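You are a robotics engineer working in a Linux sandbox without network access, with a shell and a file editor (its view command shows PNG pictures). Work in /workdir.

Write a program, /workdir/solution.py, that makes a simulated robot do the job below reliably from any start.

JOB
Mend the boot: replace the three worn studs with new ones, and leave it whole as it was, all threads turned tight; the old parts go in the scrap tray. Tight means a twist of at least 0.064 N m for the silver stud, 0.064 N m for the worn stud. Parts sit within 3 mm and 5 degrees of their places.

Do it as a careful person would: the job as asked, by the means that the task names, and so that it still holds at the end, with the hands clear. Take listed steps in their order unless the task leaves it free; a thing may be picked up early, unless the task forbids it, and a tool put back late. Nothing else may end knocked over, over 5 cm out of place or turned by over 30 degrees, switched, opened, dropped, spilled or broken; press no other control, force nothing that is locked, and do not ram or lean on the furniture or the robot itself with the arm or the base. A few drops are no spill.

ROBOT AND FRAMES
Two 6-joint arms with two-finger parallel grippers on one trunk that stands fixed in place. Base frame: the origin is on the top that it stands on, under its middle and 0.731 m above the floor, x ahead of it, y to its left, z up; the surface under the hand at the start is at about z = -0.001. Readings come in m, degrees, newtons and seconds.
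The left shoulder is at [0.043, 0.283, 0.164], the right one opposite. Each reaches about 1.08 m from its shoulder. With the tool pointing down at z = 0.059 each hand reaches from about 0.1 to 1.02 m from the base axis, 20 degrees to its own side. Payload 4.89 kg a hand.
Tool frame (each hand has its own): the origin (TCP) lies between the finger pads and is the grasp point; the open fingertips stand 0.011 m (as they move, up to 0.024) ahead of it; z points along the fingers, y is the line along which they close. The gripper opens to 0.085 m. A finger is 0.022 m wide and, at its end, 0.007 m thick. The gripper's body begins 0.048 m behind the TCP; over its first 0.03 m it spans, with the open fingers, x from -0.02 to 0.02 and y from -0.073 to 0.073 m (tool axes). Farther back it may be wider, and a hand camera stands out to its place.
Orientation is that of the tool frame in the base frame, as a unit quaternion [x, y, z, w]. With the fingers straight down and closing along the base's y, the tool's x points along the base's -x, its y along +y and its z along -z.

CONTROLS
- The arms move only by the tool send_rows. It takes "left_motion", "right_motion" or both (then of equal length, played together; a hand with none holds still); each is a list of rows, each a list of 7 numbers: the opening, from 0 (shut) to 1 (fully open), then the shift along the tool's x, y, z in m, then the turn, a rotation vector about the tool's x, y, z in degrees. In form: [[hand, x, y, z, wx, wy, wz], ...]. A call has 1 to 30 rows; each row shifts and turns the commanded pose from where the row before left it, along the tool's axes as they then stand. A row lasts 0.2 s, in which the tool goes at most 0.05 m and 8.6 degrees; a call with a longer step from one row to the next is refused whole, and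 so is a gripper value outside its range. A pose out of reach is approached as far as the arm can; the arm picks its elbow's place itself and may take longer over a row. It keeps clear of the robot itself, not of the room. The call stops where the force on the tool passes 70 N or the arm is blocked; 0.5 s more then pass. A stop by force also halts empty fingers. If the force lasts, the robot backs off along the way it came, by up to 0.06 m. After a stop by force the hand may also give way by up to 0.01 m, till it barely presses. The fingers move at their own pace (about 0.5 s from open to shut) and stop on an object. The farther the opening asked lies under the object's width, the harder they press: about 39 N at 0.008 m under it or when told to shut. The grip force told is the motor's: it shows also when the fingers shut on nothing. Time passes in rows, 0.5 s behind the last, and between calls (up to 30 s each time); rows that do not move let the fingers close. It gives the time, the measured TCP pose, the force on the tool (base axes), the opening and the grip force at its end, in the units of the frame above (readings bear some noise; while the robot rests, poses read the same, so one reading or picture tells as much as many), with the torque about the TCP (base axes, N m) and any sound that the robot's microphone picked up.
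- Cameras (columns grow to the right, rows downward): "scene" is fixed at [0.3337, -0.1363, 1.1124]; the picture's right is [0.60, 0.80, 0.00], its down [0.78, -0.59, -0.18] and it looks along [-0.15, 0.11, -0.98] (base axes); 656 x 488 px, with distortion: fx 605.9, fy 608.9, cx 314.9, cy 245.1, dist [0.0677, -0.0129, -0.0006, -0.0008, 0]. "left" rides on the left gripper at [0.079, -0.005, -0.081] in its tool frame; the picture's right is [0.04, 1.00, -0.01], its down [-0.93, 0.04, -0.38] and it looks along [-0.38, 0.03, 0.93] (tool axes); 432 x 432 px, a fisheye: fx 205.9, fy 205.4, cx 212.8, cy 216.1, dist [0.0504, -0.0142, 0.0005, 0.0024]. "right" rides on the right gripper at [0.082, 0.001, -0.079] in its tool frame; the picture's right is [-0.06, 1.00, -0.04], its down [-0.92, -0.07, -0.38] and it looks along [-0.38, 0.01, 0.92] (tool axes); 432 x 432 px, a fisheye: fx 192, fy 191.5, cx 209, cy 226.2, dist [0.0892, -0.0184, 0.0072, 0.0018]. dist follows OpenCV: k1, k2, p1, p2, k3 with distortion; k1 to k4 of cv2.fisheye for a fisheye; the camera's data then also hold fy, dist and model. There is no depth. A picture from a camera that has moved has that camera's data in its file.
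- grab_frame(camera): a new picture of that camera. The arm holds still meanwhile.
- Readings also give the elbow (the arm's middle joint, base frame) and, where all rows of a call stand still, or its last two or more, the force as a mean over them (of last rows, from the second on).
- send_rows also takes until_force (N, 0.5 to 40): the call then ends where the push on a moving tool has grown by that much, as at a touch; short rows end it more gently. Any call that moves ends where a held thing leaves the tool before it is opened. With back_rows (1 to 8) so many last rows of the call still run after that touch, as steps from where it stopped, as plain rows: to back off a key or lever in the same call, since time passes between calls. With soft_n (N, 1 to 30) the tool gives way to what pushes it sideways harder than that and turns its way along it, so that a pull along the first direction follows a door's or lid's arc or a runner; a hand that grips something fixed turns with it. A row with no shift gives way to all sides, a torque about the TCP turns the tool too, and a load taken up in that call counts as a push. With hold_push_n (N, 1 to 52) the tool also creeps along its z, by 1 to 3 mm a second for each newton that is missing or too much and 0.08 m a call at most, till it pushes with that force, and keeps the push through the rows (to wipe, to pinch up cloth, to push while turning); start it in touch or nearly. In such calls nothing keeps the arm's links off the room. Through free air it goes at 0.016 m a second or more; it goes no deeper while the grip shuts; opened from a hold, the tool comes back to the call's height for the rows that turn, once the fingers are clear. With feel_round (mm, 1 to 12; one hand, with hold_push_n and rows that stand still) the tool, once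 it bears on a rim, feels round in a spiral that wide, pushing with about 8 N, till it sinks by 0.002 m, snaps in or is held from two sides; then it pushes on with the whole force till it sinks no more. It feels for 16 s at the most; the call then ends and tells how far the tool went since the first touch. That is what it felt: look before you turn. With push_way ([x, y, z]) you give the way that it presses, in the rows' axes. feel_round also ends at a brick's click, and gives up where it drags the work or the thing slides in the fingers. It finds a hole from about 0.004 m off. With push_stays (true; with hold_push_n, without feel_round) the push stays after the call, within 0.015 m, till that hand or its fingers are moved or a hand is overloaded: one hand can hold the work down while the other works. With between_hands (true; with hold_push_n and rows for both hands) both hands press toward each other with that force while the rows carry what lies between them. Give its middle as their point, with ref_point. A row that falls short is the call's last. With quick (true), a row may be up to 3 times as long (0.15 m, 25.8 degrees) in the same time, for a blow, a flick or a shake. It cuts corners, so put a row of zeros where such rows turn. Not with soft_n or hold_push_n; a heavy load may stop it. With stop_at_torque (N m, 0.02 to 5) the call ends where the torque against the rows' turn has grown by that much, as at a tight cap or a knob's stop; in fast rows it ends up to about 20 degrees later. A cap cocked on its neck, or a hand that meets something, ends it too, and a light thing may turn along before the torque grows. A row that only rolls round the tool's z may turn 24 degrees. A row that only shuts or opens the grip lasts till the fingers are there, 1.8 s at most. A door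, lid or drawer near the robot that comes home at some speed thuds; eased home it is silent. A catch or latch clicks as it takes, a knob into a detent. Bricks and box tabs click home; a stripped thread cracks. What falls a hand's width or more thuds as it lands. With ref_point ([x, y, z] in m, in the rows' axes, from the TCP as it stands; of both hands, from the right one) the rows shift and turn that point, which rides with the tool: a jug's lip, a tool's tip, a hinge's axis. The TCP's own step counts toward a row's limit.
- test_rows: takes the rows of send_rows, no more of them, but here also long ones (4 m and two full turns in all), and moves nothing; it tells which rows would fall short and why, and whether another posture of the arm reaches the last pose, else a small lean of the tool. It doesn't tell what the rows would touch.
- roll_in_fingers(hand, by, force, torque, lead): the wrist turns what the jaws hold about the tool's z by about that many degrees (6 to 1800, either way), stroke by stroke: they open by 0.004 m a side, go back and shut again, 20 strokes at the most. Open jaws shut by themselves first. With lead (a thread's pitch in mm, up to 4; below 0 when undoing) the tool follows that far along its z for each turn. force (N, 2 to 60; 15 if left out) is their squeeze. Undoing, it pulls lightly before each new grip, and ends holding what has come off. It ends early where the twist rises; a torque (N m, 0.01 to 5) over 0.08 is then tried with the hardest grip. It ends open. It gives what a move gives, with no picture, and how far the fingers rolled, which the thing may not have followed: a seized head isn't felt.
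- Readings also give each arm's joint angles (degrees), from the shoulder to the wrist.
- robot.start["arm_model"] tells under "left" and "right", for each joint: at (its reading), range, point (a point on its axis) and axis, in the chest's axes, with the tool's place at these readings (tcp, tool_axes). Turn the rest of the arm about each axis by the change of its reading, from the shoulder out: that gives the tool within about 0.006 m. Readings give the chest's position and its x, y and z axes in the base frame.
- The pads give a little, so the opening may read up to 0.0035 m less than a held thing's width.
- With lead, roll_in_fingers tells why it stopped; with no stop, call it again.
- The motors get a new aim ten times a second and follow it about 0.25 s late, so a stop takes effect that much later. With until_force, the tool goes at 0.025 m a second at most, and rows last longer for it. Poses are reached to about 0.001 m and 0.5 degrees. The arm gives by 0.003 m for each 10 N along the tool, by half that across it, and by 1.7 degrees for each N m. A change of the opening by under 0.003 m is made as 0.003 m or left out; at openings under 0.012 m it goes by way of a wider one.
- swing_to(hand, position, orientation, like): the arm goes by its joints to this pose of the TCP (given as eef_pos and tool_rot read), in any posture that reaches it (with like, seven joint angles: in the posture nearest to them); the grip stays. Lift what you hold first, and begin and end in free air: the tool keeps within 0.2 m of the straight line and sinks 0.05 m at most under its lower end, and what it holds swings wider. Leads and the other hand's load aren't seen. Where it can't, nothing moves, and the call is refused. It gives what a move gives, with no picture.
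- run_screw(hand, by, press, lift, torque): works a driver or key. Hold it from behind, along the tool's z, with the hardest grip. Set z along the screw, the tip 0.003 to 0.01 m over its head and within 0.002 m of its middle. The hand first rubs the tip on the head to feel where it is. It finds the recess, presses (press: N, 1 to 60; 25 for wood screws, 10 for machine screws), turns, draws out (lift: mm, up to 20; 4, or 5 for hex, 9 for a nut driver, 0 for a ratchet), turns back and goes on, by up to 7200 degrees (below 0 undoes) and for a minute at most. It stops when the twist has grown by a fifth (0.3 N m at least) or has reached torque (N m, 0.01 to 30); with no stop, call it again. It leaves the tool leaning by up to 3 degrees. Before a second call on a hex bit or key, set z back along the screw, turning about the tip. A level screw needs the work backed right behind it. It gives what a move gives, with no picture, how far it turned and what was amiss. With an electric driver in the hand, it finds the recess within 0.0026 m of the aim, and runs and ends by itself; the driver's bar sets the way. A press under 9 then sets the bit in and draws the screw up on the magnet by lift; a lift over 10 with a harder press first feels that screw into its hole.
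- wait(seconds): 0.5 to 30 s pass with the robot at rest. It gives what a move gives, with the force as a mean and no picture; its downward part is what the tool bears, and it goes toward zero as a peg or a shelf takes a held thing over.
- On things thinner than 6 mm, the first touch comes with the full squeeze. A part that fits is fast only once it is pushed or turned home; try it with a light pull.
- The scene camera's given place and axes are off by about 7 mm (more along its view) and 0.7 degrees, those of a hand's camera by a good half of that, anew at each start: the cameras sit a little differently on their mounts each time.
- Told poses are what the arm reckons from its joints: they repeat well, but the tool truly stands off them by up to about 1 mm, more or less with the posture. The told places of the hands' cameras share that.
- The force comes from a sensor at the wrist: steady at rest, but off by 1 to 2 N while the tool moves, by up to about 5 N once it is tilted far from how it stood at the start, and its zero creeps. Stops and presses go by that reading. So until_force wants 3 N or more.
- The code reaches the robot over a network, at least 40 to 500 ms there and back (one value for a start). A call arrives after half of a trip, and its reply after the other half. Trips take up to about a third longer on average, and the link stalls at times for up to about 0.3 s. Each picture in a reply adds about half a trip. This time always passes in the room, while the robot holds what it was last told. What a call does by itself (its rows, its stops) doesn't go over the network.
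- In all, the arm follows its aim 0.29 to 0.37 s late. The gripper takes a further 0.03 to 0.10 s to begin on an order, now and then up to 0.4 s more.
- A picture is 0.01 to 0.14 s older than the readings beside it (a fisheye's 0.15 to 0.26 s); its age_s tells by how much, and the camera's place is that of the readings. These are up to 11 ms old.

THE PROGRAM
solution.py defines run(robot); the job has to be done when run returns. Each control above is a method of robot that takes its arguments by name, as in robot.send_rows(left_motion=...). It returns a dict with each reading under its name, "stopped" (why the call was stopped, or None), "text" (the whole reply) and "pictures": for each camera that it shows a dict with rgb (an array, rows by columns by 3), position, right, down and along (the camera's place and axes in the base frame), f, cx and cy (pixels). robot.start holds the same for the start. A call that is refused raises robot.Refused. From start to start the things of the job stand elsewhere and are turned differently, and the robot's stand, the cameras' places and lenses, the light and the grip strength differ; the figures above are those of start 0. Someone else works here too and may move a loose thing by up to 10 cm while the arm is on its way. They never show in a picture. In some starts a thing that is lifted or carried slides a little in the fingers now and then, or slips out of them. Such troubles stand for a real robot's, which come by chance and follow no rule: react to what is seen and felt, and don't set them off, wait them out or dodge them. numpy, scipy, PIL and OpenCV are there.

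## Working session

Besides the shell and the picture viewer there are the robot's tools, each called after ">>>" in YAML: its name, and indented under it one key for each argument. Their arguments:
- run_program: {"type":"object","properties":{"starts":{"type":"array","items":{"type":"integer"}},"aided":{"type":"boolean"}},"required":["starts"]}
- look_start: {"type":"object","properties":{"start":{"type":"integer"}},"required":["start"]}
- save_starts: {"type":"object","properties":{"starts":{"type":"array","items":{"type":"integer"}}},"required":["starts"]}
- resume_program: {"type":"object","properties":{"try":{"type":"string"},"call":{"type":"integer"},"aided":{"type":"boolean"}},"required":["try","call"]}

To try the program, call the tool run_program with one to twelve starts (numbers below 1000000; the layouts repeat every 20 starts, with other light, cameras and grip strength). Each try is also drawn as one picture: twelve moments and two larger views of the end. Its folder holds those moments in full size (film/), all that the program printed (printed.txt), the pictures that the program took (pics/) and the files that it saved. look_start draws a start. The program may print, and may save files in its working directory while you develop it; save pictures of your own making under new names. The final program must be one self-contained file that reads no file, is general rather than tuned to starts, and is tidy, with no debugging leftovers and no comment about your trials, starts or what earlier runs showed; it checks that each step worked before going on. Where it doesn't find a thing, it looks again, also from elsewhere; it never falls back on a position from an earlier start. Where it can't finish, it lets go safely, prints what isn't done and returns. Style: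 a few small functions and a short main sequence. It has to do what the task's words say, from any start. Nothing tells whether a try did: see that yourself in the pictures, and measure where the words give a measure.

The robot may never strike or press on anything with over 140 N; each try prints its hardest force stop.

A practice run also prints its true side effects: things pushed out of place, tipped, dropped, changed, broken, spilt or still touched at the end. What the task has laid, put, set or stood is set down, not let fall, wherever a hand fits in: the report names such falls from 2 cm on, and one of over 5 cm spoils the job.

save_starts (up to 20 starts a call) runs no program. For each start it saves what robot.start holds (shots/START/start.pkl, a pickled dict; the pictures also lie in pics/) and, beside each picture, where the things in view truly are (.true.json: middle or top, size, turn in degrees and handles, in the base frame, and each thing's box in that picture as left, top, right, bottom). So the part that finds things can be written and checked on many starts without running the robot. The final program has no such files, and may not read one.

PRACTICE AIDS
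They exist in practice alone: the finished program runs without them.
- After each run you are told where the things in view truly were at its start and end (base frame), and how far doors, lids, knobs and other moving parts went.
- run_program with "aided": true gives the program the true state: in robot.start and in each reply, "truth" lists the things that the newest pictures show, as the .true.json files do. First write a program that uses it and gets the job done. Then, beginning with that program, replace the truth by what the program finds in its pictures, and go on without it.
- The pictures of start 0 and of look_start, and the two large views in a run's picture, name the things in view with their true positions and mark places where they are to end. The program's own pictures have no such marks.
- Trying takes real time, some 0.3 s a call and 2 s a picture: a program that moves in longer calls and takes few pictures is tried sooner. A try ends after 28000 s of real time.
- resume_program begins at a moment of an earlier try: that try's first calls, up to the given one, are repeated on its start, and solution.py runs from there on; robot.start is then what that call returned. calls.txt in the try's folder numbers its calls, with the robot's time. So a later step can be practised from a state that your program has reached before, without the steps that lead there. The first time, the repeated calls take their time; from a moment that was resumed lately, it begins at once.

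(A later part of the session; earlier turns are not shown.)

```bash
cd /workdir && ls && wc -l src/*.py && cat src/00_head.py src/10_geom.py src/20_camera.py
```

```text
build.sh
data
dev
pics
runs
shots
solution.py
src
start0
tmp
   14 src/00_head.py
  179 src/10_geom.py
   58 src/20_camera.py
  173 src/30_see.py
  142 src/40_arm.py
  167 src/50_plan.py
  224 src/60_survey.py
  179 src/70_handle.py
  142 src/80_screw.py
   45 src/90_main.py
 1323 total
"""Replace the three worn studs of an upturned boot.

The right arm is stowed upright and the left arm does the work. Each worn stud is unscrewed and set
in the scrap tray. A new stud that lies on its side is first stood in the stud block, so that it can
be taken from above, screwed in and tightened. Lengths are in metres and angles in degrees.
"""
import collections
import itertools

import cv2
import numpy as np
from scipy import ndimage, optimize
from scipy.spatial.transform import Rotation

# The shapes of the things. A stud's height is counted from the underside of its hexagon.
FLATS, CORNERS, HEX_HEIGHT, STUD_HEIGHT = 0.0153, 0.0177, 0.009, 0.018
MIDDLE = 0.0056                          # the height of a standing stud's outline
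NEW_STUDS = 3
ATTEMPTS = 8
TIPPED = 21                              # how far a lying stud may tip on to its cone
THREAD_RADIUS, THREAD_LENGTH, PITCH, TURNS = 0.0025, 0.006, 0.0008, 6
STUD_OUTLINE = np.array([[x, s * y] for x, y in ((-10.5, 2.5), (-4.5, 8.85), (4.5, 8.85), (13.5, 4.2))
                         for s in (-1, 1)]) / 1000
BLOCK_SIZE, BLOCK_HOLES = (0.15, 0.05, 0.018), (-0.0475, 0.0, 0.0475)
TRAY_SIZE, TRAY_FLOOR = (0.13, 0.09, 0.022), 0.004
SOLE_HEIGHT, SEAT_HEIGHT = 0.140, 0.147
STAND = (-0.142, -0.06, 0), (0.078, 0.06, 0.013)
SEATS = np.array([[-0.098, -0.0205], [-0.098, 0.0205], [0.0284, -0.0292], [0.0284, 0.0292],
                  [0.088, -0.0258], [0.088, 0.0202]])
SOLE = np.array([[-140, 0], [-131, -24], [-105, -35], [-25, -31], [10, -37], [50, -49], [95, -46], [125, -31],
                 [140, -3], [125, 24], [95, 41], [45, 49], [-30, 38], [-105, 37], [-131, 25]]) / 1000

FINGERTIP = 0.0237                      # ahead of the TCP while the jaws are on a stud
PAD_WIDTH = 0.022
WIDE, LOOSE = 0.030, 0.024                # openings that clear a stud lengthways and sideways
HOLD, FIRM = 0.012, 0.009                 # openings that hold a stud and that turn it
HOVER = 0.025                            # the height from which the hand sinks gently
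GRIP_HEIGHT = 0.0255                     # of the TCP over an upright stud's underside
GIVE = 0.0003                            # how far the arm yields to a newton
ROLL_LIMIT = 165
HOME = (0.36, 0.05, 0.3)
STOWING = np.array([[0, -20, 105, 85, 90, 0], [0, -42, 105, 63, 90, 0], [0, -10, 18, 8, 90, 90],
                    [40, 0, 18, 18, 90, 90], [90, 0, 18, 18, 90, 90]], float)  # the spare arm's joint angles
X, Y, Z = np.eye(3)
DOWN = np.diag([-1.0, 1.0, -1.0])


class Setback(Exception):
    """A step did not work out."""


def need(condition, complaint):
    if not condition:
        raise Setback(complaint)


# ---------------------------------------------------------------- geometry

def turn(axis, angle):
    return cv2.Rodrigues(np.radians(angle) * axis)[0]


def pose(position=(0, 0, 0), rotation=np.eye(3)):
    frame = np.eye(4)
    frame[:3, :3], frame[:3, 3] = rotation, position
    return frame


def spun(axis, angle):
    return pose(rotation=turn(axis, angle))


def lifted(frame, height):
    return pose(height * Z) @ frame


def apply(frame, points):
    return np.asarray(points) @ frame[:3, :3].T + frame[:3, 3]


def within(frame, points):
    return (points - frame[:3, 3]) @ frame[:3, :3]


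def heading(vector):
    return np.degrees(np.arctan2(vector[1], vector[0]))


def gap(a, b):
    """Level distance between two points."""
    return np.hypot(a[0] - b[0], a[1] - b[1])


def between(a, b, share):
    swing = Rotation.from_matrix(a[:3, :3].T @ b[:3, :3]).as_rotvec()
    return pose(a[:3, 3] + share * (b[:3, 3] - a[:3, 3]),
                a[:3, :3] @ Rotation.from_rotvec(share * swing).as_matrix())


def beads(a, b, radius, count):
    """Spheres (x, y, z, radius) along a line."""
    return np.column_stack([np.linspace(a, b, count), np.full(count, radius)])


def box(frame, low, high, rounding=0.0):
    low, high = np.array(low, float), np.array(high, float)
    return np.linalg.inv(frame @ pose((low + high) / 2)), (high - low) / 2, rounding


class Obstacles:
    """A set of boxes to keep away from."""

    def __init__(self, boxes):
        self.frames, self.halves, self.roundings = (np.array(part) for part in zip(*boxes))

    def distance(self, points):
        local = points @ self.frames[:, :3, :3].transpose(0, 2, 1) + self.frames[:, None, :3, 3]
        out = np.abs(local) - self.halves[:, None]
        distance = np.linalg.norm(np.maximum(out, 0), axis=2) + np.minimum(out.max(axis=2), 0)
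        return (distance - self.roundings[:, None]).min(axis=0)


class Linkage:
    """Kinematics of one arm, in the elbow-up posture that it starts in."""

    def __init__(self, start, side):
        model = start["arm_model"][side]
        point, axis = np.array(model["point"]), np.array(model["axis"])
        flat = point - np.outer(point @ axis[1], axis[1])
        self.sign = 1 if side == "right" else -1
        self.base = point[0] + start["chest position"]
        self.upper, self.fore = np.linalg.norm(flat[3] - flat[1]), np.linalg.norm(flat[4] - flat[3])
        self.offset = abs((point[5] - point[0]) @ axis[1])
        self.wrist = abs((point[6] - point[5]) @ axis[5])
        self.hand = abs((model["tcp"] - point[5]) @ axis[6])
        self.limits = np.clip(np.transpose(model["range"])[:, [0, 1, 3, 4, 5, 6]] + [[1], [-1]],
                              [-360, -360, 15, -26, 24, -360], [360, 360, 165, 166, 156, 360])

    def chain(self, q):
        """The tool's pose, the elbow, the forearm's end and the sideways axis of the arm."""
        plane = turn(Z, self.sign * q[0])
        elbow = self.base + plane @ turn(Y, q[1]) @ Z * self.upper
        end = elbow + plane @ turn(Y, q[1] + q[2]) @ Z * self.fore
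        wrist = plane @ turn(Y, q[1] + q[2] - q[3])
        axes = wrist @ turn(X, self.sign * (90 - q[4])) @ DOWN @ turn(Z, self.sign * q[5])
        side = self.sign * plane @ Y
        tcp = end + side * self.offset + wrist @ X * self.wrist + axes @ Z * self.hand
        return pose(tcp, axes), elbow, end, side

    def joints(self, tool, margin=0.0):
        """The joint angles for a pose of the tool, or None where it is out of reach."""
        centre = tool[:3, 3] - tool[:3, 2] * self.hand - self.base
        if np.hypot(*centre[:2]) < 1.2 * self.offset:
            return None
        yaw = heading(centre) - self.sign * np.degrees(np.arcsin(self.offset / np.hypot(*centre[:2])))
        plane = turn(Z, -yaw)
        pitch, lean, roll = Rotation.from_matrix(plane @ tool[:3, :3] @ DOWN).as_euler("YXZ", degrees=True)
        ahead, _, up = plane @ centre - turn(Y, pitch) @ X * self.wrist
        cosine = (ahead ** 2 + up ** 2 - self.upper ** 2 - self.fore ** 2) / (2 * self.upper * self.fore)
        if abs(cosine) > 1:
            return None
        bend = np.arccos(cosine)
        shoulder = np.degrees(np.arctan2(ahead, up)
                              - np.arctan2(self.fore * np.sin(bend), self.upper + self.fore * cosine))
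        q = np.array([self.sign * yaw, shoulder, np.degrees(bend), shoulder + np.degrees(bend) - pitch,
                      90 - self.sign * lean, -self.sign * roll])
        return q if np.all((q - margin > self.limits[0]) & (q + margin < self.limits[1])) else None

    def roll(self, tool):
        """The wrist's angle in a pose, growing as a stud is screwed in; infinite out of reach."""
        q = self.joints(tool)
        return np.inf if q is None else self.sign * q[5]

    def spheres(self, q):
        tool, elbow, end, side = self.chain(q)
        knuckle, centre = end + side * self.offset, apply(tool, -Z * self.hand)
        return np.vstack([beads(self.base + side * self.offset, elbow + side * self.offset, 0.08, 6),
                          beads(elbow, elbow, 0.075, 1), beads(elbow, end, 0.05, 8),
                          beads(end - side * 0.02, knuckle, 0.053, 4),
                          beads(knuckle + 0.2 * (knuckle - centre), centre, 0.053, 3)])


def hand_spheres(opening, camera):
    """Spheres that cover the gripper and its camera, in the tool's frame."""
    half = opening / 2
    tips = [[x, s * (half + 0.0035), FINGERTIP - 0.0035, 0.004] for s in (-1, 1) for x in (-0.0075, 0, 0.0075)]
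    fingers = [[x, s * (half + 0.007), z, 0.008] for s in (-1, 1) for x in (-0.004, 0.004) for z in (0.008, -0.005)]
    links = [[0, s * y, z, 0.02] for s in (-1, 1) for y, z in ((0.032, -0.03), (0.044, -0.05), (0.054, -0.072))]
    body = [[0, 0, z, 0.044] for z in (-0.09, -0.125, -0.16, -0.2, -0.26)]
    plug = [[-0.052, y, z, 0.009] for y in (-0.015, 0.015) for z in (-0.092, -0.12)]
    return np.array(tips + fingers + links + body + plug + [[*apply(camera, -0.02 * Z), 0.027]])


# ---------------------------------------------------------------- seeing

class Camera:
    """A hand's fisheye camera; points are in the tool's frame."""

    def __init__(self, data, tool):
        axes = Rotation.from_matrix(np.column_stack([data["right"], data["down"], data["along"]]))
        self.lens, self.mount = data, np.linalg.inv(tool) @ pose(data["position"], axes.as_matrix())
        self.calibrated = False

    def pixels(self, points):
        x, y, z = np.moveaxis(within(self.mount, points), -1, 0)
        radius = np.hypot(x, y) + 1e-12
        angle = np.arctan2(radius, z)
        scale = angle * np.polyval([*self.lens["dist"][3::-1], 1], angle ** 2) / radius
        return np.stack([self.lens["f"] * x * scale + self.lens["cx"],
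                         self.lens["fy"] * y * scale + self.lens["cy"]], -1)

    def shows(self, pixels, margin=3):
        """Whether pixels lie in the part of the picture that the hand leaves free."""
        u, v = np.moveaxis(pixels, -1, 0)
        fingers = self.pixels([0.016, 0, FINGERTIP])[1]
        return ((np.hypot(u - self.lens["cx"], v - self.lens["cy"]) < 1.1 * self.lens["f"] - margin)
                & (np.minimum(u, v) > margin) & (u < len(self.lens["rgb"][0]) - margin) & (v < fingers - margin))


class Picture:
    """A hand camera's picture, with its colours taken against the mostly grey scene."""

    def __init__(self, rgb, camera, tool):
        self.camera, self.tool, self.eye = camera, tool, (tool @ camera.mount)[:3, 3]
        logs = np.log(np.asarray(rgb, np.float32) + 8)
        self.free = camera.shows(np.dstack(np.indices(logs.shape[:2])[::-1]))
        logs -= np.median(logs[self.free], axis=0)
        red, green, blue = cv2.split(logs)
        self.light, self.warm, self.yellow = (red + green + blue) / 3, red - blue, green - blue

    def pixels(self, points):
        return self.camera.pixels(within(self.tool, points))

    def shows(self, points, margin=3):
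        return self.camera.shows(self.pixels(points), margin)

    def slant(self, point):
        """The tangent of the angle at which a point is seen, from straight above."""
        return gap(self.eye, point) / (self.eye[2] - point[2])

    def at(self, image, points):
        """An image's values at a two-dimensional array of points."""
        return cv2.remap(image, self.pixels(points).astype(np.float32), None, cv2.INTER_LINEAR)


def grid(centre, reach, step):
    """A level square of points."""
    line = np.arange(-round(reach / step), round(reach / step) + 1) * step
    return centre + line[:, None, None] * X + line[None, :, None] * Y
```

```bash
cd /workdir && cat src/30_see.py
```

```text
def disc(radius, inner=-1.0):
    distance = np.linalg.norm(grid(0, radius, 1), axis=2)
    return (distance <= radius) & (distance > inner)


def table_map(picture, height, step=0.002):
    """Points of the work space at a height, and which of them are in the picture."""
    points = grid(np.array([0.25, 0, height]), 0.48, step)
    points = points[np.abs(points[:, 0, 0] - 0.25) < 0.32]
    return points, picture.shows(points)


def specks(image, radius):
    """How far an image rises above all straight strokes of twice that length that fit under it."""
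    strokes = [(np.abs(grid(0, radius, 1) @ turn(Z, yaw) @ X) <= 0.5) & disc(radius) for yaw in range(0, 180, 15)]
    return image - np.max([cv2.morphologyEx(image, cv2.MORPH_OPEN, np.uint8(s)) for s in strokes], axis=0)


def find_knobs(picture, ground):
    """(score, point) of all that is as small as a stud and stands out from a level ground."""
    points = grid(np.array([*picture.eye[:2], ground + FLATS / 2]), picture.eye[2] - ground, 0.002)
    light, seen = cv2.GaussianBlur(picture.at(picture.light, points), (0, 0), 0.8), picture.shows(points)
    score = seen * cv2.GaussianBlur(specks(light, 5) + specks(-light, 5) / 2, (0, 0), 1.5)
    found = (score == ndimage.maximum_filter(score, 11)) & (score > np.median(score[seen]) + 0.025)
    return list(zip(score[found], points[found]))


def find_box(picture, table, size):
    """The frame of the wooden block or of the red tray, and whether all of it was seen."""
    points, seen = table_map(picture, table + 0.6 * size[2])
    warm, yellow = (cv2.blur(picture.at(image, points), (3, 3)) for image in (picture.warm, picture.yellow))
    mask = ndimage.binary_opening(seen & (warm > 0.3) & ((yellow > 0.33 * warm) == (size == BLOCK_SIZE)), disc(2.5))
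    labels, count = ndimage.label(mask)
    areas = np.bincount(labels.ravel())[1:] * 0.002 ** 2
    if not count or areas.max() < 0.15 * size[0] * size[1]:
        return None, False
    middle, sides, angle = cv2.minAreaRect(points[labels == areas.argmax() + 1][:, :2].astype(np.float32))
    excess = np.sort(sides)[::-1] - size[:2]
    frame = pose([*middle, table], turn(Z, (angle + 90 * (sides[0] < sides[1])) % 180))
    return frame, -0.008 < excess.min() and excess.max() < 0.02


def find_spot(picture, image, point, radius, reach):
    """The middle and the depth of a round patch near a point, where the image is lower than around it."""
    points = grid(point, reach + 2 * radius, radius / 10)
    patch = picture.at(image, points)
    inner = cv2.filter2D(patch, -1, disc(7) / disc(7).sum())
    outer = ndimage.percentile_filter(patch, 30, footprint=disc(15.2, 14.8))
    score = np.where(np.linalg.norm(points - point, axis=2) <= reach, outer - inner, -np.inf)
    best = np.unravel_index(score.argmax(), score.shape)
    middle, depth = points[best], max(score[best], 1e-6)
    share = np.clip(2 - 3 * (patch - inner[best]) / depth, 0, 1) + 1e-9
    for _ in range(4):
        weight = share * (np.linalg.norm(points - middle, axis=2) < 1.5 * radius)
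        middle = np.tensordot(weight, points, 2) / weight.sum()
    return middle, depth


def fit_edges(picture, edges, places, yaws, width):
    """The level frame, among places and yaws, in which a model's edges show best, and its score.

    An edge is (start, end, sign): to its left the thing is brighter (1), darker (-1) or either (0).
    """
    starts, ends, signs = (np.array(part) for part in zip(*edges))
    shares = np.linspace(0, 1, 2 + 84 // len(edges))[1:-1]
    points = np.vstack([starts + share * (ends - starts) for share in shares])
    left, signs = np.tile(np.cross(Z, ends - starts), (len(shares), 1)), np.tile(signs, len(shares))
    left *= width / np.linalg.norm(left, axis=1, keepdims=True)
    light, scores = np.where(picture.free, picture.light, np.nan), []
    for yaw in yaws:
        inside, outside = (picture.at(light, places[:, None] + apply(spun(Z, yaw), points + side))
                           for side in (left, -left))
        step = np.nan_to_num(np.tanh((inside - outside) / 0.1))
        scores.append(np.where(signs, signs * step, 0.7 * np.abs(step)).mean(axis=1))
    i, j = np.unravel_index(np.argmax(scores), np.shape(scores))
    return pose(places[j], turn(Z, yaws[i])), scores[i][j]


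def refit_edges(picture, edges, frame, width):
    places = grid(frame[:3, 3], 1.5 * width, width / 5).reshape(-1, 3)
    return fit_edges(picture, edges, places, heading(frame[:3, 0]) + np.arange(-8, 9), width)


def find_boot(picture, table):
    """The boot's frame, from the outline of its pale sole; or None."""
    corners = np.column_stack([SOLE, np.full(len(SOLE), SOLE_HEIGHT)])
    edges = [(a, b, 1) for a, b in zip(corners, np.roll(corners, -1, axis=0))]
    edges += [((x + 0.011 * s, y - 0.005 * s, SEAT_HEIGHT), (x + 0.011 * s, y + 0.005 * s, SEAT_HEIGHT), -1)
              for x, y in SEATS for s in (-1, 1)]
    points, seen = table_map(picture, table + SOLE_HEIGHT, 0.005)
    light = ndimage.grey_closing(picture.at(picture.light, points), 5)
    ridge = cv2.GaussianBlur(seen * np.tanh(ndimage.white_tophat(light, 19) / 0.15), (0, 0), 5)
    places = points[ridge >= np.percentile(ridge, 93)] - SOLE_HEIGHT * Z
    rough = [fit_edges(picture, edges, places, np.arange(first, first + 180, 4), 0.006)[0] for first in (0, 180)]
    boot, score = max((refit_edges(picture, edges, frame, 0.003) for frame in rough), key=lambda fit: fit[1])
    return boot if score > 0.6 and picture.shows(apply(boot, corners)).mean() > 0.8 else None


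def find_wall(picture, table):
    """A frame on the wall behind the table, from the dark crease at its foot; or None."""
    edges = [((0.01 * s, -0.1 * s, 0), (0.01 * s, 0.1 * s, 0), -1) for s in (-1, 1)]
    places = np.linspace([0.55, picture.eye[1], table], [0.85, picture.eye[1], table], 100)
    wall, score = fit_edges(picture, edges, places, np.arange(-12, 13), 0.01)
    return wall @ pose(-0.015 * X) if score > 0.5 else None


def fit_lines(picture, lines, places, yaws):
    """The score and the level frame, among places and yaws, in which the picture's grain best follows some lines."""
    detail = cv2.GaussianBlur(picture.light, (0, 0), 0.6) - cv2.GaussianBlur(picture.light, (0, 0), 2.6) / 2
    slope = np.dstack(np.gradient(detail)) @ [1j, 1]
    grain = np.complex64(slope ** 2 / (np.abs(slope) ** 2 + 0.012 ** 2))[..., None].view(np.float32)
    samples = np.array([(point, point + (end - start) / 100) for start, end in lines
                        for point in np.linspace(start, end, int(gap(start, end) / 0.0011) + 2)[1:-1]])
    places, scores = places.reshape(-1, 3), []
    for yaw in yaws:
        points = samples @ turn(Z, yaw).T
        way = np.diff(picture.pixels(places.mean(axis=0) + points), axis=1)[:, 0] @ [1, 1j]
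        across = picture.at(grain, places[:, None] + points[:, 0]) @ [1, 1j] * (np.abs(way) / way) ** 2
        scores.append(-across.real.mean(axis=1))
    i, j = np.unravel_index(np.argmax(scores), np.shape(scores))
    return scores[i][j], pose(places[j], turn(Z, yaws[i]))


def find_upright(picture, point, reach):
    """An upright stud near a point: a score, and its frame on top of the hexagon, x to a corner.

    Its middle is where the picture is most alike in six sectors.
    """
    profile = [(r, 0, np.interp(r, (0.0045, 0.0075), (0.008, 0))) for r in np.arange(0.002, 0.0106, 0.0007)]
    skin = np.vstack([apply(spun(Z, yaw), profile) for yaw in np.arange(0, 360, 7.5)])
    for reach, step in ((reach, 0.0005), (0.0005, 0.0001)):
        places = grid(point, reach, step).reshape(-1, 3)
        sectors = picture.at(picture.light - picture.warm, places[:, None] + skin).reshape(len(places), 6, -1)
        likeness = sectors.mean(axis=1).var(axis=1) / (sectors.var(axis=(1, 2)) + 1e-3)
        point = places[likeness.argmax()]
    corners = [turn(Z, yaw) @ X * CORNERS / 2 for yaw in range(0, 361, 60)]
    score, frame = fit_lines(picture, zip(corners, corners[1:]), point, range(60))
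    return score * likeness.max(), frame


def find_lying(picture, point, reach):
    """A stud lying near a point: a score, its level frame (in the hexagon's middle, x to the tip) and its pitch."""
    a, b, h, r = CORNERS / 4, FLATS / 2, HEX_HEIGHT / 2, THREAD_RADIUS
    foot, tip = -h - THREAD_LENGTH, STUD_HEIGHT - h
    flank = np.array([((h, a, b), (-h, a, b)), ((h, 2 * a, 0), (-h, 2 * a, 0)), ((h, 0, b), (h, a, b)),
                      ((-h, 0, b), (-h, a, b)), ((-h, a, b), (-h, 2 * a, 0)), ((-h, a, -b), (-h, 2 * a, 0)),
                      ((-h, r, 0), (foot, r, 0)), ((h, 0.0074, 0), (tip - 0.001, 0.0048, 0)),
                      ((tip, 0.003, 0.002), (tip, 0, 0.003))])
    lines, fits = np.vstack([flank, flank * (1 - 2 * Y)]), []
    _, rough = fit_lines(picture, lines, grid(point, reach, 0.0008), range(0, 360, 8))
    for flip, pitch in itertools.product((0, 180), (0, TIPPED)):
        score, frame = fit_lines(picture, lines @ turn(Y, pitch).T, grid(rough[:3, 3], 0.0045, 0.00025),
                                 heading(rough[:3, 0]) + flip + np.arange(-9, 10, 1.5))
        ends = picture.at(picture.light + picture.warm, apply(frame, np.outer([6.5, 8.5, -6.5, -8.5], X / 1000))[None])
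        fits.append((score + 0.08 * np.tanh(ends[0] @ [2, 2, -2, -2]), frame, pitch))  # the thread is the dark end
    return max(fits, key=lambda fit: fit[0])


def find_scrap(picture, tray):
    """The worn studs in the tray, whose hue is yellower than its red."""
    points = grid(apply(tray, (TRAY_FLOOR + HEX_HEIGHT) * Z), 0.08, 0.001)
    inside = np.all(2 * np.abs(within(tray, points)[..., :2]) < np.subtract(TRAY_SIZE[:2], 0.016), axis=2)
    warm, yellow = (cv2.GaussianBlur(picture.at(image, points), (0, 0), 3) for image in (picture.warm, picture.yellow))
    hue = yellow / np.maximum(warm, 0.3)
    hue = inside * (hue - np.median(hue[inside]))
    return [point for point in points[(hue == ndimage.maximum_filter(hue, 21)) & (hue > 0.24)] if is_brown(picture, point)]


def is_brown(picture, point):
    """Whether a stud at a point has the colour of the worn ones."""
    return np.percentile(picture.at(picture.warm - picture.light, grid(point, 0.004, 0.001)), 10) > 0.6
```

```bash
cd /workdir && cat src/40_arm.py src/50_plan.py
```

```text
# ---------------------------------------------------------------- moving

def row_move(row):
    return pose(row[1:4], Rotation.from_rotvec(row[4:], degrees=True).as_matrix())


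def row_count(a, b):
    """How many rows it takes from one pose to another at full speed."""
    angle = np.degrees(np.arccos(np.clip((np.trace(a[:3, :3].T @ b[:3, :3]) - 1) / 2, -1, 1)))
    return max(np.linalg.norm(b[:3, 3] - a[:3, 3]) / 0.045, angle / 8)


class Arm:
    """One arm: its readings and its moves."""

    def __init__(self, robot, side):
        self.robot, self.side, self.reply = robot, side, robot.start
        self.linkage = Linkage(robot.start, side)
        self.aim, self.opening, self.unloaded = self.tool, min(self.width, 0.085), 0.0
        self.camera = Camera(robot.start["pictures"][side], self.tool)

    def read(self, name):
        return np.array(self.reply[f"{self.side}_{name}"])

    @property
    def tool(self):
        return pose(self.read("eef_pos"), Rotation.from_quat(self.read("tool_rot")).as_matrix())

    @property
    def joints(self):
        return self.read("joint angles")[[0, 1, 3, 4, 5, 6]]

    @property
    def width(self):
        return float(self.read("gripper_width"))

    @property
    def force(self):
        return self.read("mean force" if f"{self.side}_mean force" in self.reply else "ft_force")

    @property
    def roll(self):
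        """The wrist's angle, growing as a stud is screwed in."""
        return self.linkage.sign * self.joints[5]

    @property
    def twisting(self):
        """The torque against screwing in."""
        return self.read("wrist_torque")[2]

    @property
    def holding(self):
        return self.read("finger_force") > 4 and self.width > self.opening + 0.0015

    def row(self, shift=(0, 0, 0), swing=(0, 0, 0)):
        return [round(self.opening / 0.085, 4), *map(float, shift), *map(float, swing)]

    def row_between(self, start, goal):
        """The row from one pose to another, in the steps of 0.1 mm that the controls take."""
        move = np.linalg.inv(start) @ goal
        return self.row(np.round(move[:3, 3], 4), np.round(Rotation.from_matrix(move[:3, :3]).as_rotvec(degrees=True), 2))

    def rest(self, count=2):
        return [self.row()] * count

    def jaws(self, opening):
        self.opening = opening
        return [self.row()]

    def twist(self, angle, advance=0.0, pace=23.5):
        """Rows that roll the tool about its axis."""
        count = max(1, int(np.ceil(abs(angle) / pace)))
        steps = np.diff(np.round(np.linspace(0, advance, count + 1), 4))
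        return [self.row((0, 0, step), (0, 0, angle / count)) for step in steps]

    def rows_through(self, path, speed=1.0):
        rows, here = [], self.aim
        for start, goal in zip([here] + path, path):
            count = int(np.ceil(row_count(start, goal) / speed + 1e-6))
            for i in range(count):
                rows.append(self.row_between(here, between(start, goal, (i + 1) / count)))
                here = here @ row_move(rows[-1])
        return rows

    def send(self, rows, **options):
        """Play the rows and keep track of the pose that they command; returns why they were stopped, or None."""
        for first in range(0, len(rows), 30):
            self.reply = self.robot.send_rows(**{f"{self.side}_motion": rows[first:first + 30]}, **options)
            stop = self.reply["stopped"] or ("out of reach" if "out of reach" in self.reply["text"] else None)
            for row in rows[first:first + 30]:
                self.aim = self.aim @ row_move(row)
            if stop or "hold_push_n" in options or gap(self.aim[:3, 3], self.tool[:3, 3]) > 0.003:
                self.aim = lifted(self.tool, 0 if stop else -GIVE * options.get("hold_push_n", 0))
            if stop:
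                return stop
        return None

    def can_follow(self, path):
        """Whether the controls, which keep the robot off itself, would take a path."""
        path = path[::len(path) // 28 + 1] + path[-1:]
        rows = [self.row_between(start, goal) for start, goal in zip([self.aim] + path, path)]
        return "short" not in self.robot.test_rows(**{f"{self.side}_motion": rows})["text"]

    def follow(self, path, speed=1.0):
        stop = self.send(self.rows_through(path, min(speed, 0.5) if self.holding else speed))
        need(not stop, stop)

    def rise(self):
        self.follow([lifted(self.aim, HOVER)], 0.2)

    def lower(self, goal, beyond=0.0):
        """Sink to a pose, or beyond it; returns how far above it something was met, or None."""
        self.unloaded = self.force[2]
        heights = [*np.arange(self.aim[2, 3] - goal[2, 3], 0.004, -0.004), *np.arange(0.003, -beyond, -0.001), -beyond]
        stop = self.send(self.rows_through([lifted(goal, height) for height in heights]), until_force=3.5)
        need(not stop or not ("left the tool" in stop or "out of reach" in stop), stop)
        return self.tool[2, 3] - goal[2, 3] if stop else None

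    def sweep(self, start, goal):
        """Poses, each within a row of the last, along a straight line in joint space."""
        count = int(np.abs(goal - start).max() / 0.8) + 2
        fine = [self.linkage.chain(q)[0] for q in np.linspace(start, goal, count)]
        path = [fine[0]]
        for this, following in zip(fine[1:], fine[2:]):
            if row_count(path[-1], following) > 0.97:
                path.append(this)
        return path[1:] + [fine[-1]]

    def look(self):
        self.reply = self.robot.wait(seconds=0.5)
        return Picture(self.robot.grab_frame(camera=self.side)["pictures"][self.side]["rgb"], self.camera, self.tool)


def stow(arm, spare):
    """Make way, then draw the spare arm in, stand it upright and turn its shoulder away from the work."""
    if np.abs(spare.joints - STOWING[-1]).max() > 5:
        arm.follow([pose([0.4, max(arm.tool[1, 3], 0.1), 0.33], DOWN)])
        for q in STOWING:
            spare.follow(spare.sweep(spare.joints, q))
    need(np.abs(spare.joints - STOWING[-1]).max() <= 5, "the spare arm did not reach its place")


class Bench:
    """What is known of the table and the things on it."""

    def __init__(self, spare):
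        self.height, self.wall = -0.005, pose(0.6 * X)
        self.boot = self.tray = self.block = None
        self.seats = ["unseen"] * len(SEATS)        # then "worn", "empty", "fitted" or "tight"
        self.filled = set(range(len(BLOCK_HOLES)))  # the holes of the block that hold a stud
        self.loose, self.scrapped = [], []          # where studs lie about, and where worn ones lie in the tray
        self.tried = []                             # the grips that have been tried on loose studs
        foot, base = pose(spare.linkage.base * [1, 1, 0]), pose()
        self.fixed = [box(pose(s[:3]), 0 * Z, 0 * Z, s[3]) for s in spare.linkage.spheres(STOWING[-1])[:9]] + [
            box(foot, 0 * Z, 0.17 * Z, 0.066), box(foot, -0.01 * Z, -0.01 * Z, 0.078),
            box(spare.linkage.chain(STOWING[-1])[0], -0.25 * Z, -0.08 * Z, 0.11),
            # the robot's mast: its foot, its bracket and its leaning pole
            box(base, (-0.015, 0, 0), (-0.015, 0, 0.04), 0.053),
            box(base, (-0.12, -0.026, 0.083), (0.076, 0.026, 0.114)),
            box(pose(0.11 * Z, turn(Y, -14)), 0 * Z, Z, 0.025),
            # all that lies beyond the spare arm
            box(base, (-1, -1, 0), (1, -0.5, 1))]

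    def obstacles(self, without=None):
        """Everything in the way, leaving out a stud at the given point."""
        boxes = self.fixed + [box(pose(), (-1, -1, -1), (1, 1, self.height)), box(self.wall, (0, -1, 0), (1, 1, 1)),
                              box(self.wall, (-0.28, -1, 0.745), (1, 1, 1))]
        studs = self.loose + self.scrapped
        if self.boot is not None:
            sole = SOLE_HEIGHT
            boxes += [box(self.boot, *STAND),
                      box(self.boot, (-0.125, -0.028, 0), (0, 0.028, sole - 0.01), 0.01),
                      box(self.boot, (0.005, -0.038, 0.07), (0.095, 0.036, sole - 0.01), 0.01),
                      box(self.boot, (0.09, -0.025, 0.1), (0.132, 0.02, sole - 0.01), 0.01)]
            studs += [self.seat(i) + 0.008 * Z for i in range(len(SEATS))]
        if self.block is not None:
            boxes += [box(self.block, np.multiply(BLOCK_SIZE, (-0.5, -0.5, 0)), np.multiply(BLOCK_SIZE, (0.5, 0.5, 1)))]
            studs += [self.hole(i) + 0.008 * Z for i in self.filled]
        if self.tray is not None:
            x, y, rim = np.multiply(TRAY_SIZE, (0.5, 0.5, 1)) - 0.002
            boxes += [box(self.tray, low, high, 0.002) for s in (-1, 1) for low, high in (
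                ((s * x, -y, 0), (s * x, y, rim)), ((-x, s * y, 0), (x, s * y, rim)))]
        return Obstacles(boxes + [box(pose(p), 0 * Z, 0 * Z, 0.012) for p in studs
                                  if without is None or np.linalg.norm(p - without) > 0.015])

    def grounds(self):
        """The heights of all that a stud can lie on."""
        return self.height + np.array([0, TRAY_FLOOR, STAND[1][2], BLOCK_SIZE[2], SOLE_HEIGHT])

    def ground(self, point):
        """The height of what lies under a point."""
        local = within(self.boot, point)[:2]
        over = [True, self.in_tray(point), np.all((local > STAND[0][:2]) & (local < STAND[1][:2])),
                np.all(2 * np.abs(within(self.block, point)[:2]) < BLOCK_SIZE[:2]),
                point[2] > 0.1 and cv2.pointPolygonTest(np.float32(SOLE), tuple(local), False) > 0]
        return self.grounds()[over].max()

    def in_tray(self, point):
        return np.all(2 * np.abs(within(self.tray, point)[:2]) < TRAY_SIZE[:2])

    def missing(self):
        """How many of the studs are not accounted for."""
        return NEW_STUDS + self.seats.count("empty") - len(self.filled) - len(self.loose) - len(self.scrapped)

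    def forget(self, point):
        self.loose = [other for other in self.loose if gap(other, point) > 0.012]

    def seat(self, index):
        return apply(self.boot, [*SEATS[index], SEAT_HEIGHT])

    def free_holes(self):
        return [i for i in range(len(BLOCK_HOLES)) if i not in self.filled]

    def hole(self, index):
        return apply(self.block, [BLOCK_HOLES[index], 0, BLOCK_SIZE[2]])


class Planner:
    """Finds poses and paths on which the arm and the hand keep clear of the obstacles."""

    def __init__(self, arm, bench, opening, target=None):
        self.arm, self.obstacles = arm, bench.obstacles(target)
        self.hand = hand_spheres(opening, arm.camera.mount)

    def room(self, tool, q=None):
        """The least clearance in a pose; negative where it cannot be taken."""
        q = self.arm.linkage.joints(tool) if q is None else q
        if q is None:
            return -1.0
        links = self.arm.linkage.spheres(q)
        distance = self.obstacles.distance(np.vstack([apply(tool, self.hand[:, :3]), links[:, :3]]))
        return (distance - np.concatenate([self.hand[:, 3], links[:, 3] + 0.005])).min()

    def can_land(self, tool, least=0.0015):
        """Whether the hand can sink from above to a pose just over the ground."""
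        return all(self.room(lifted(tool, height)) > least for height in (least + 0.002, HOVER))

    def exits(self, tool):
        """Poses in free air that can be reached from a pose by going up or backing off."""
        found, least = [], min(self.room(tool), 0.004) - 0.002
        for way in (Z, (Z - tool[:3, 2]) / 2, -tool[:3, 2]):
            for i in range(31):
                here = pose(way * 0.01 * i) @ tool
                room = self.room(here)
                if room < least or (i and here[2, 3] > 0.36):
                    break
                if room > 0.015 and i % 3 == 0:
                    found.append(here)
            if found and found[-1][2, 3] > 0.22:
                break
        return sorted(found, key=lambda here: here[2, 3])

    def clear(self, start, end):
        """Whether the straight line between two sets of joint angles runs through free air."""
        count = int(np.abs((end - start) * [1, 1, 1, 0.5, 0.5, 0.2]).max()) + 2
        return all(self.room(self.arm.linkage.chain(q)[0], q) > 0.014 for q in np.linspace(start, end, count))

    def route(self, goal):
        """A clear path from where the tool is to a pose, or None."""
        outs, ins = self.exits(self.arm.aim), self.exits(goal)
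        for height in np.arange(0, 0.37, 0.04) if outs and ins else ():
            out, over = (next((p for p in poses if p[2, 3] >= height), poses[-1]) for poses in (outs, ins))
            start, end = map(self.arm.linkage.joints, (out, over))
            if self.clear(start, end):
                return [out, out] + self.arm.sweep(start, end) + [over, goal]
        return None

    def retreat(self):
        """Move out into the open over the table, by way of any posture that is clear."""
        arm, chance, outs = self.arm, np.random.default_rng(0), self.exits(self.arm.aim)
        for out, spread in itertools.product(outs[-1:], np.linspace(0, 50, 400)):
            start, end = arm.linkage.joints(out), arm.linkage.joints(pose(HOME, DOWN))
            via = np.clip((start + end) / 2 + spread * chance.normal(size=6), *arm.linkage.limits)
            if self.clear(start, via) and self.clear(via, end):
                path = [out, out] + arm.sweep(start, via) + arm.sweep(via, end)
                if arm.can_follow(path):
                    return arm.follow(path)
        raise Setback("the arm has no clear way out")

    def ranked(self, options, least=0.003):
        """Of (cost, pose) pairs, the poses that can be taken: the roomiest and nearest first."""
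        scored = []
        for cost, tool in options:
            q = self.arm.linkage.joints(tool, 1.5)
            room = -1.0 if q is None else self.room(tool, q)
            if room > least:
                scored.append((cost + 0.008 / min(room, 0.02) + np.abs(q - self.arm.joints).max() / 400, tool))
        return [tool for _, tool in sorted(scored, key=lambda pair: pair[0])]

    def go(self, options, least=0.003, sink=0.0):
        """Move to the best of the poses that there is a path to and that it can sink from; returns it, or None."""
        tools = self.ranked(options, least)[:25]
        for tool in tools:
            path = self.route(tool)
            if path and self.arm.can_follow(path + [lifted(tool, -sink)]):
                self.arm.follow(path)
                return tool
        if tools and np.linalg.norm(self.arm.aim[:3, 3] - HOME) > 0.02:
            self.retreat()
            return self.go(options, least, sink)
        return None

    def hover(self, options, least=0.0015):
        """Move to just above the best of the poses that the hand can sink to; returns it, or None."""
        over = self.go([(cost + sum(0.3 for more in (2, 4) if not self.can_land(tool, more * least)), lifted(tool, HOVER))
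                        for cost, tool in options if self.can_land(tool, least)], least, HOVER + 0.003)
        return None if over is None else lifted(over, -HOVER)
```

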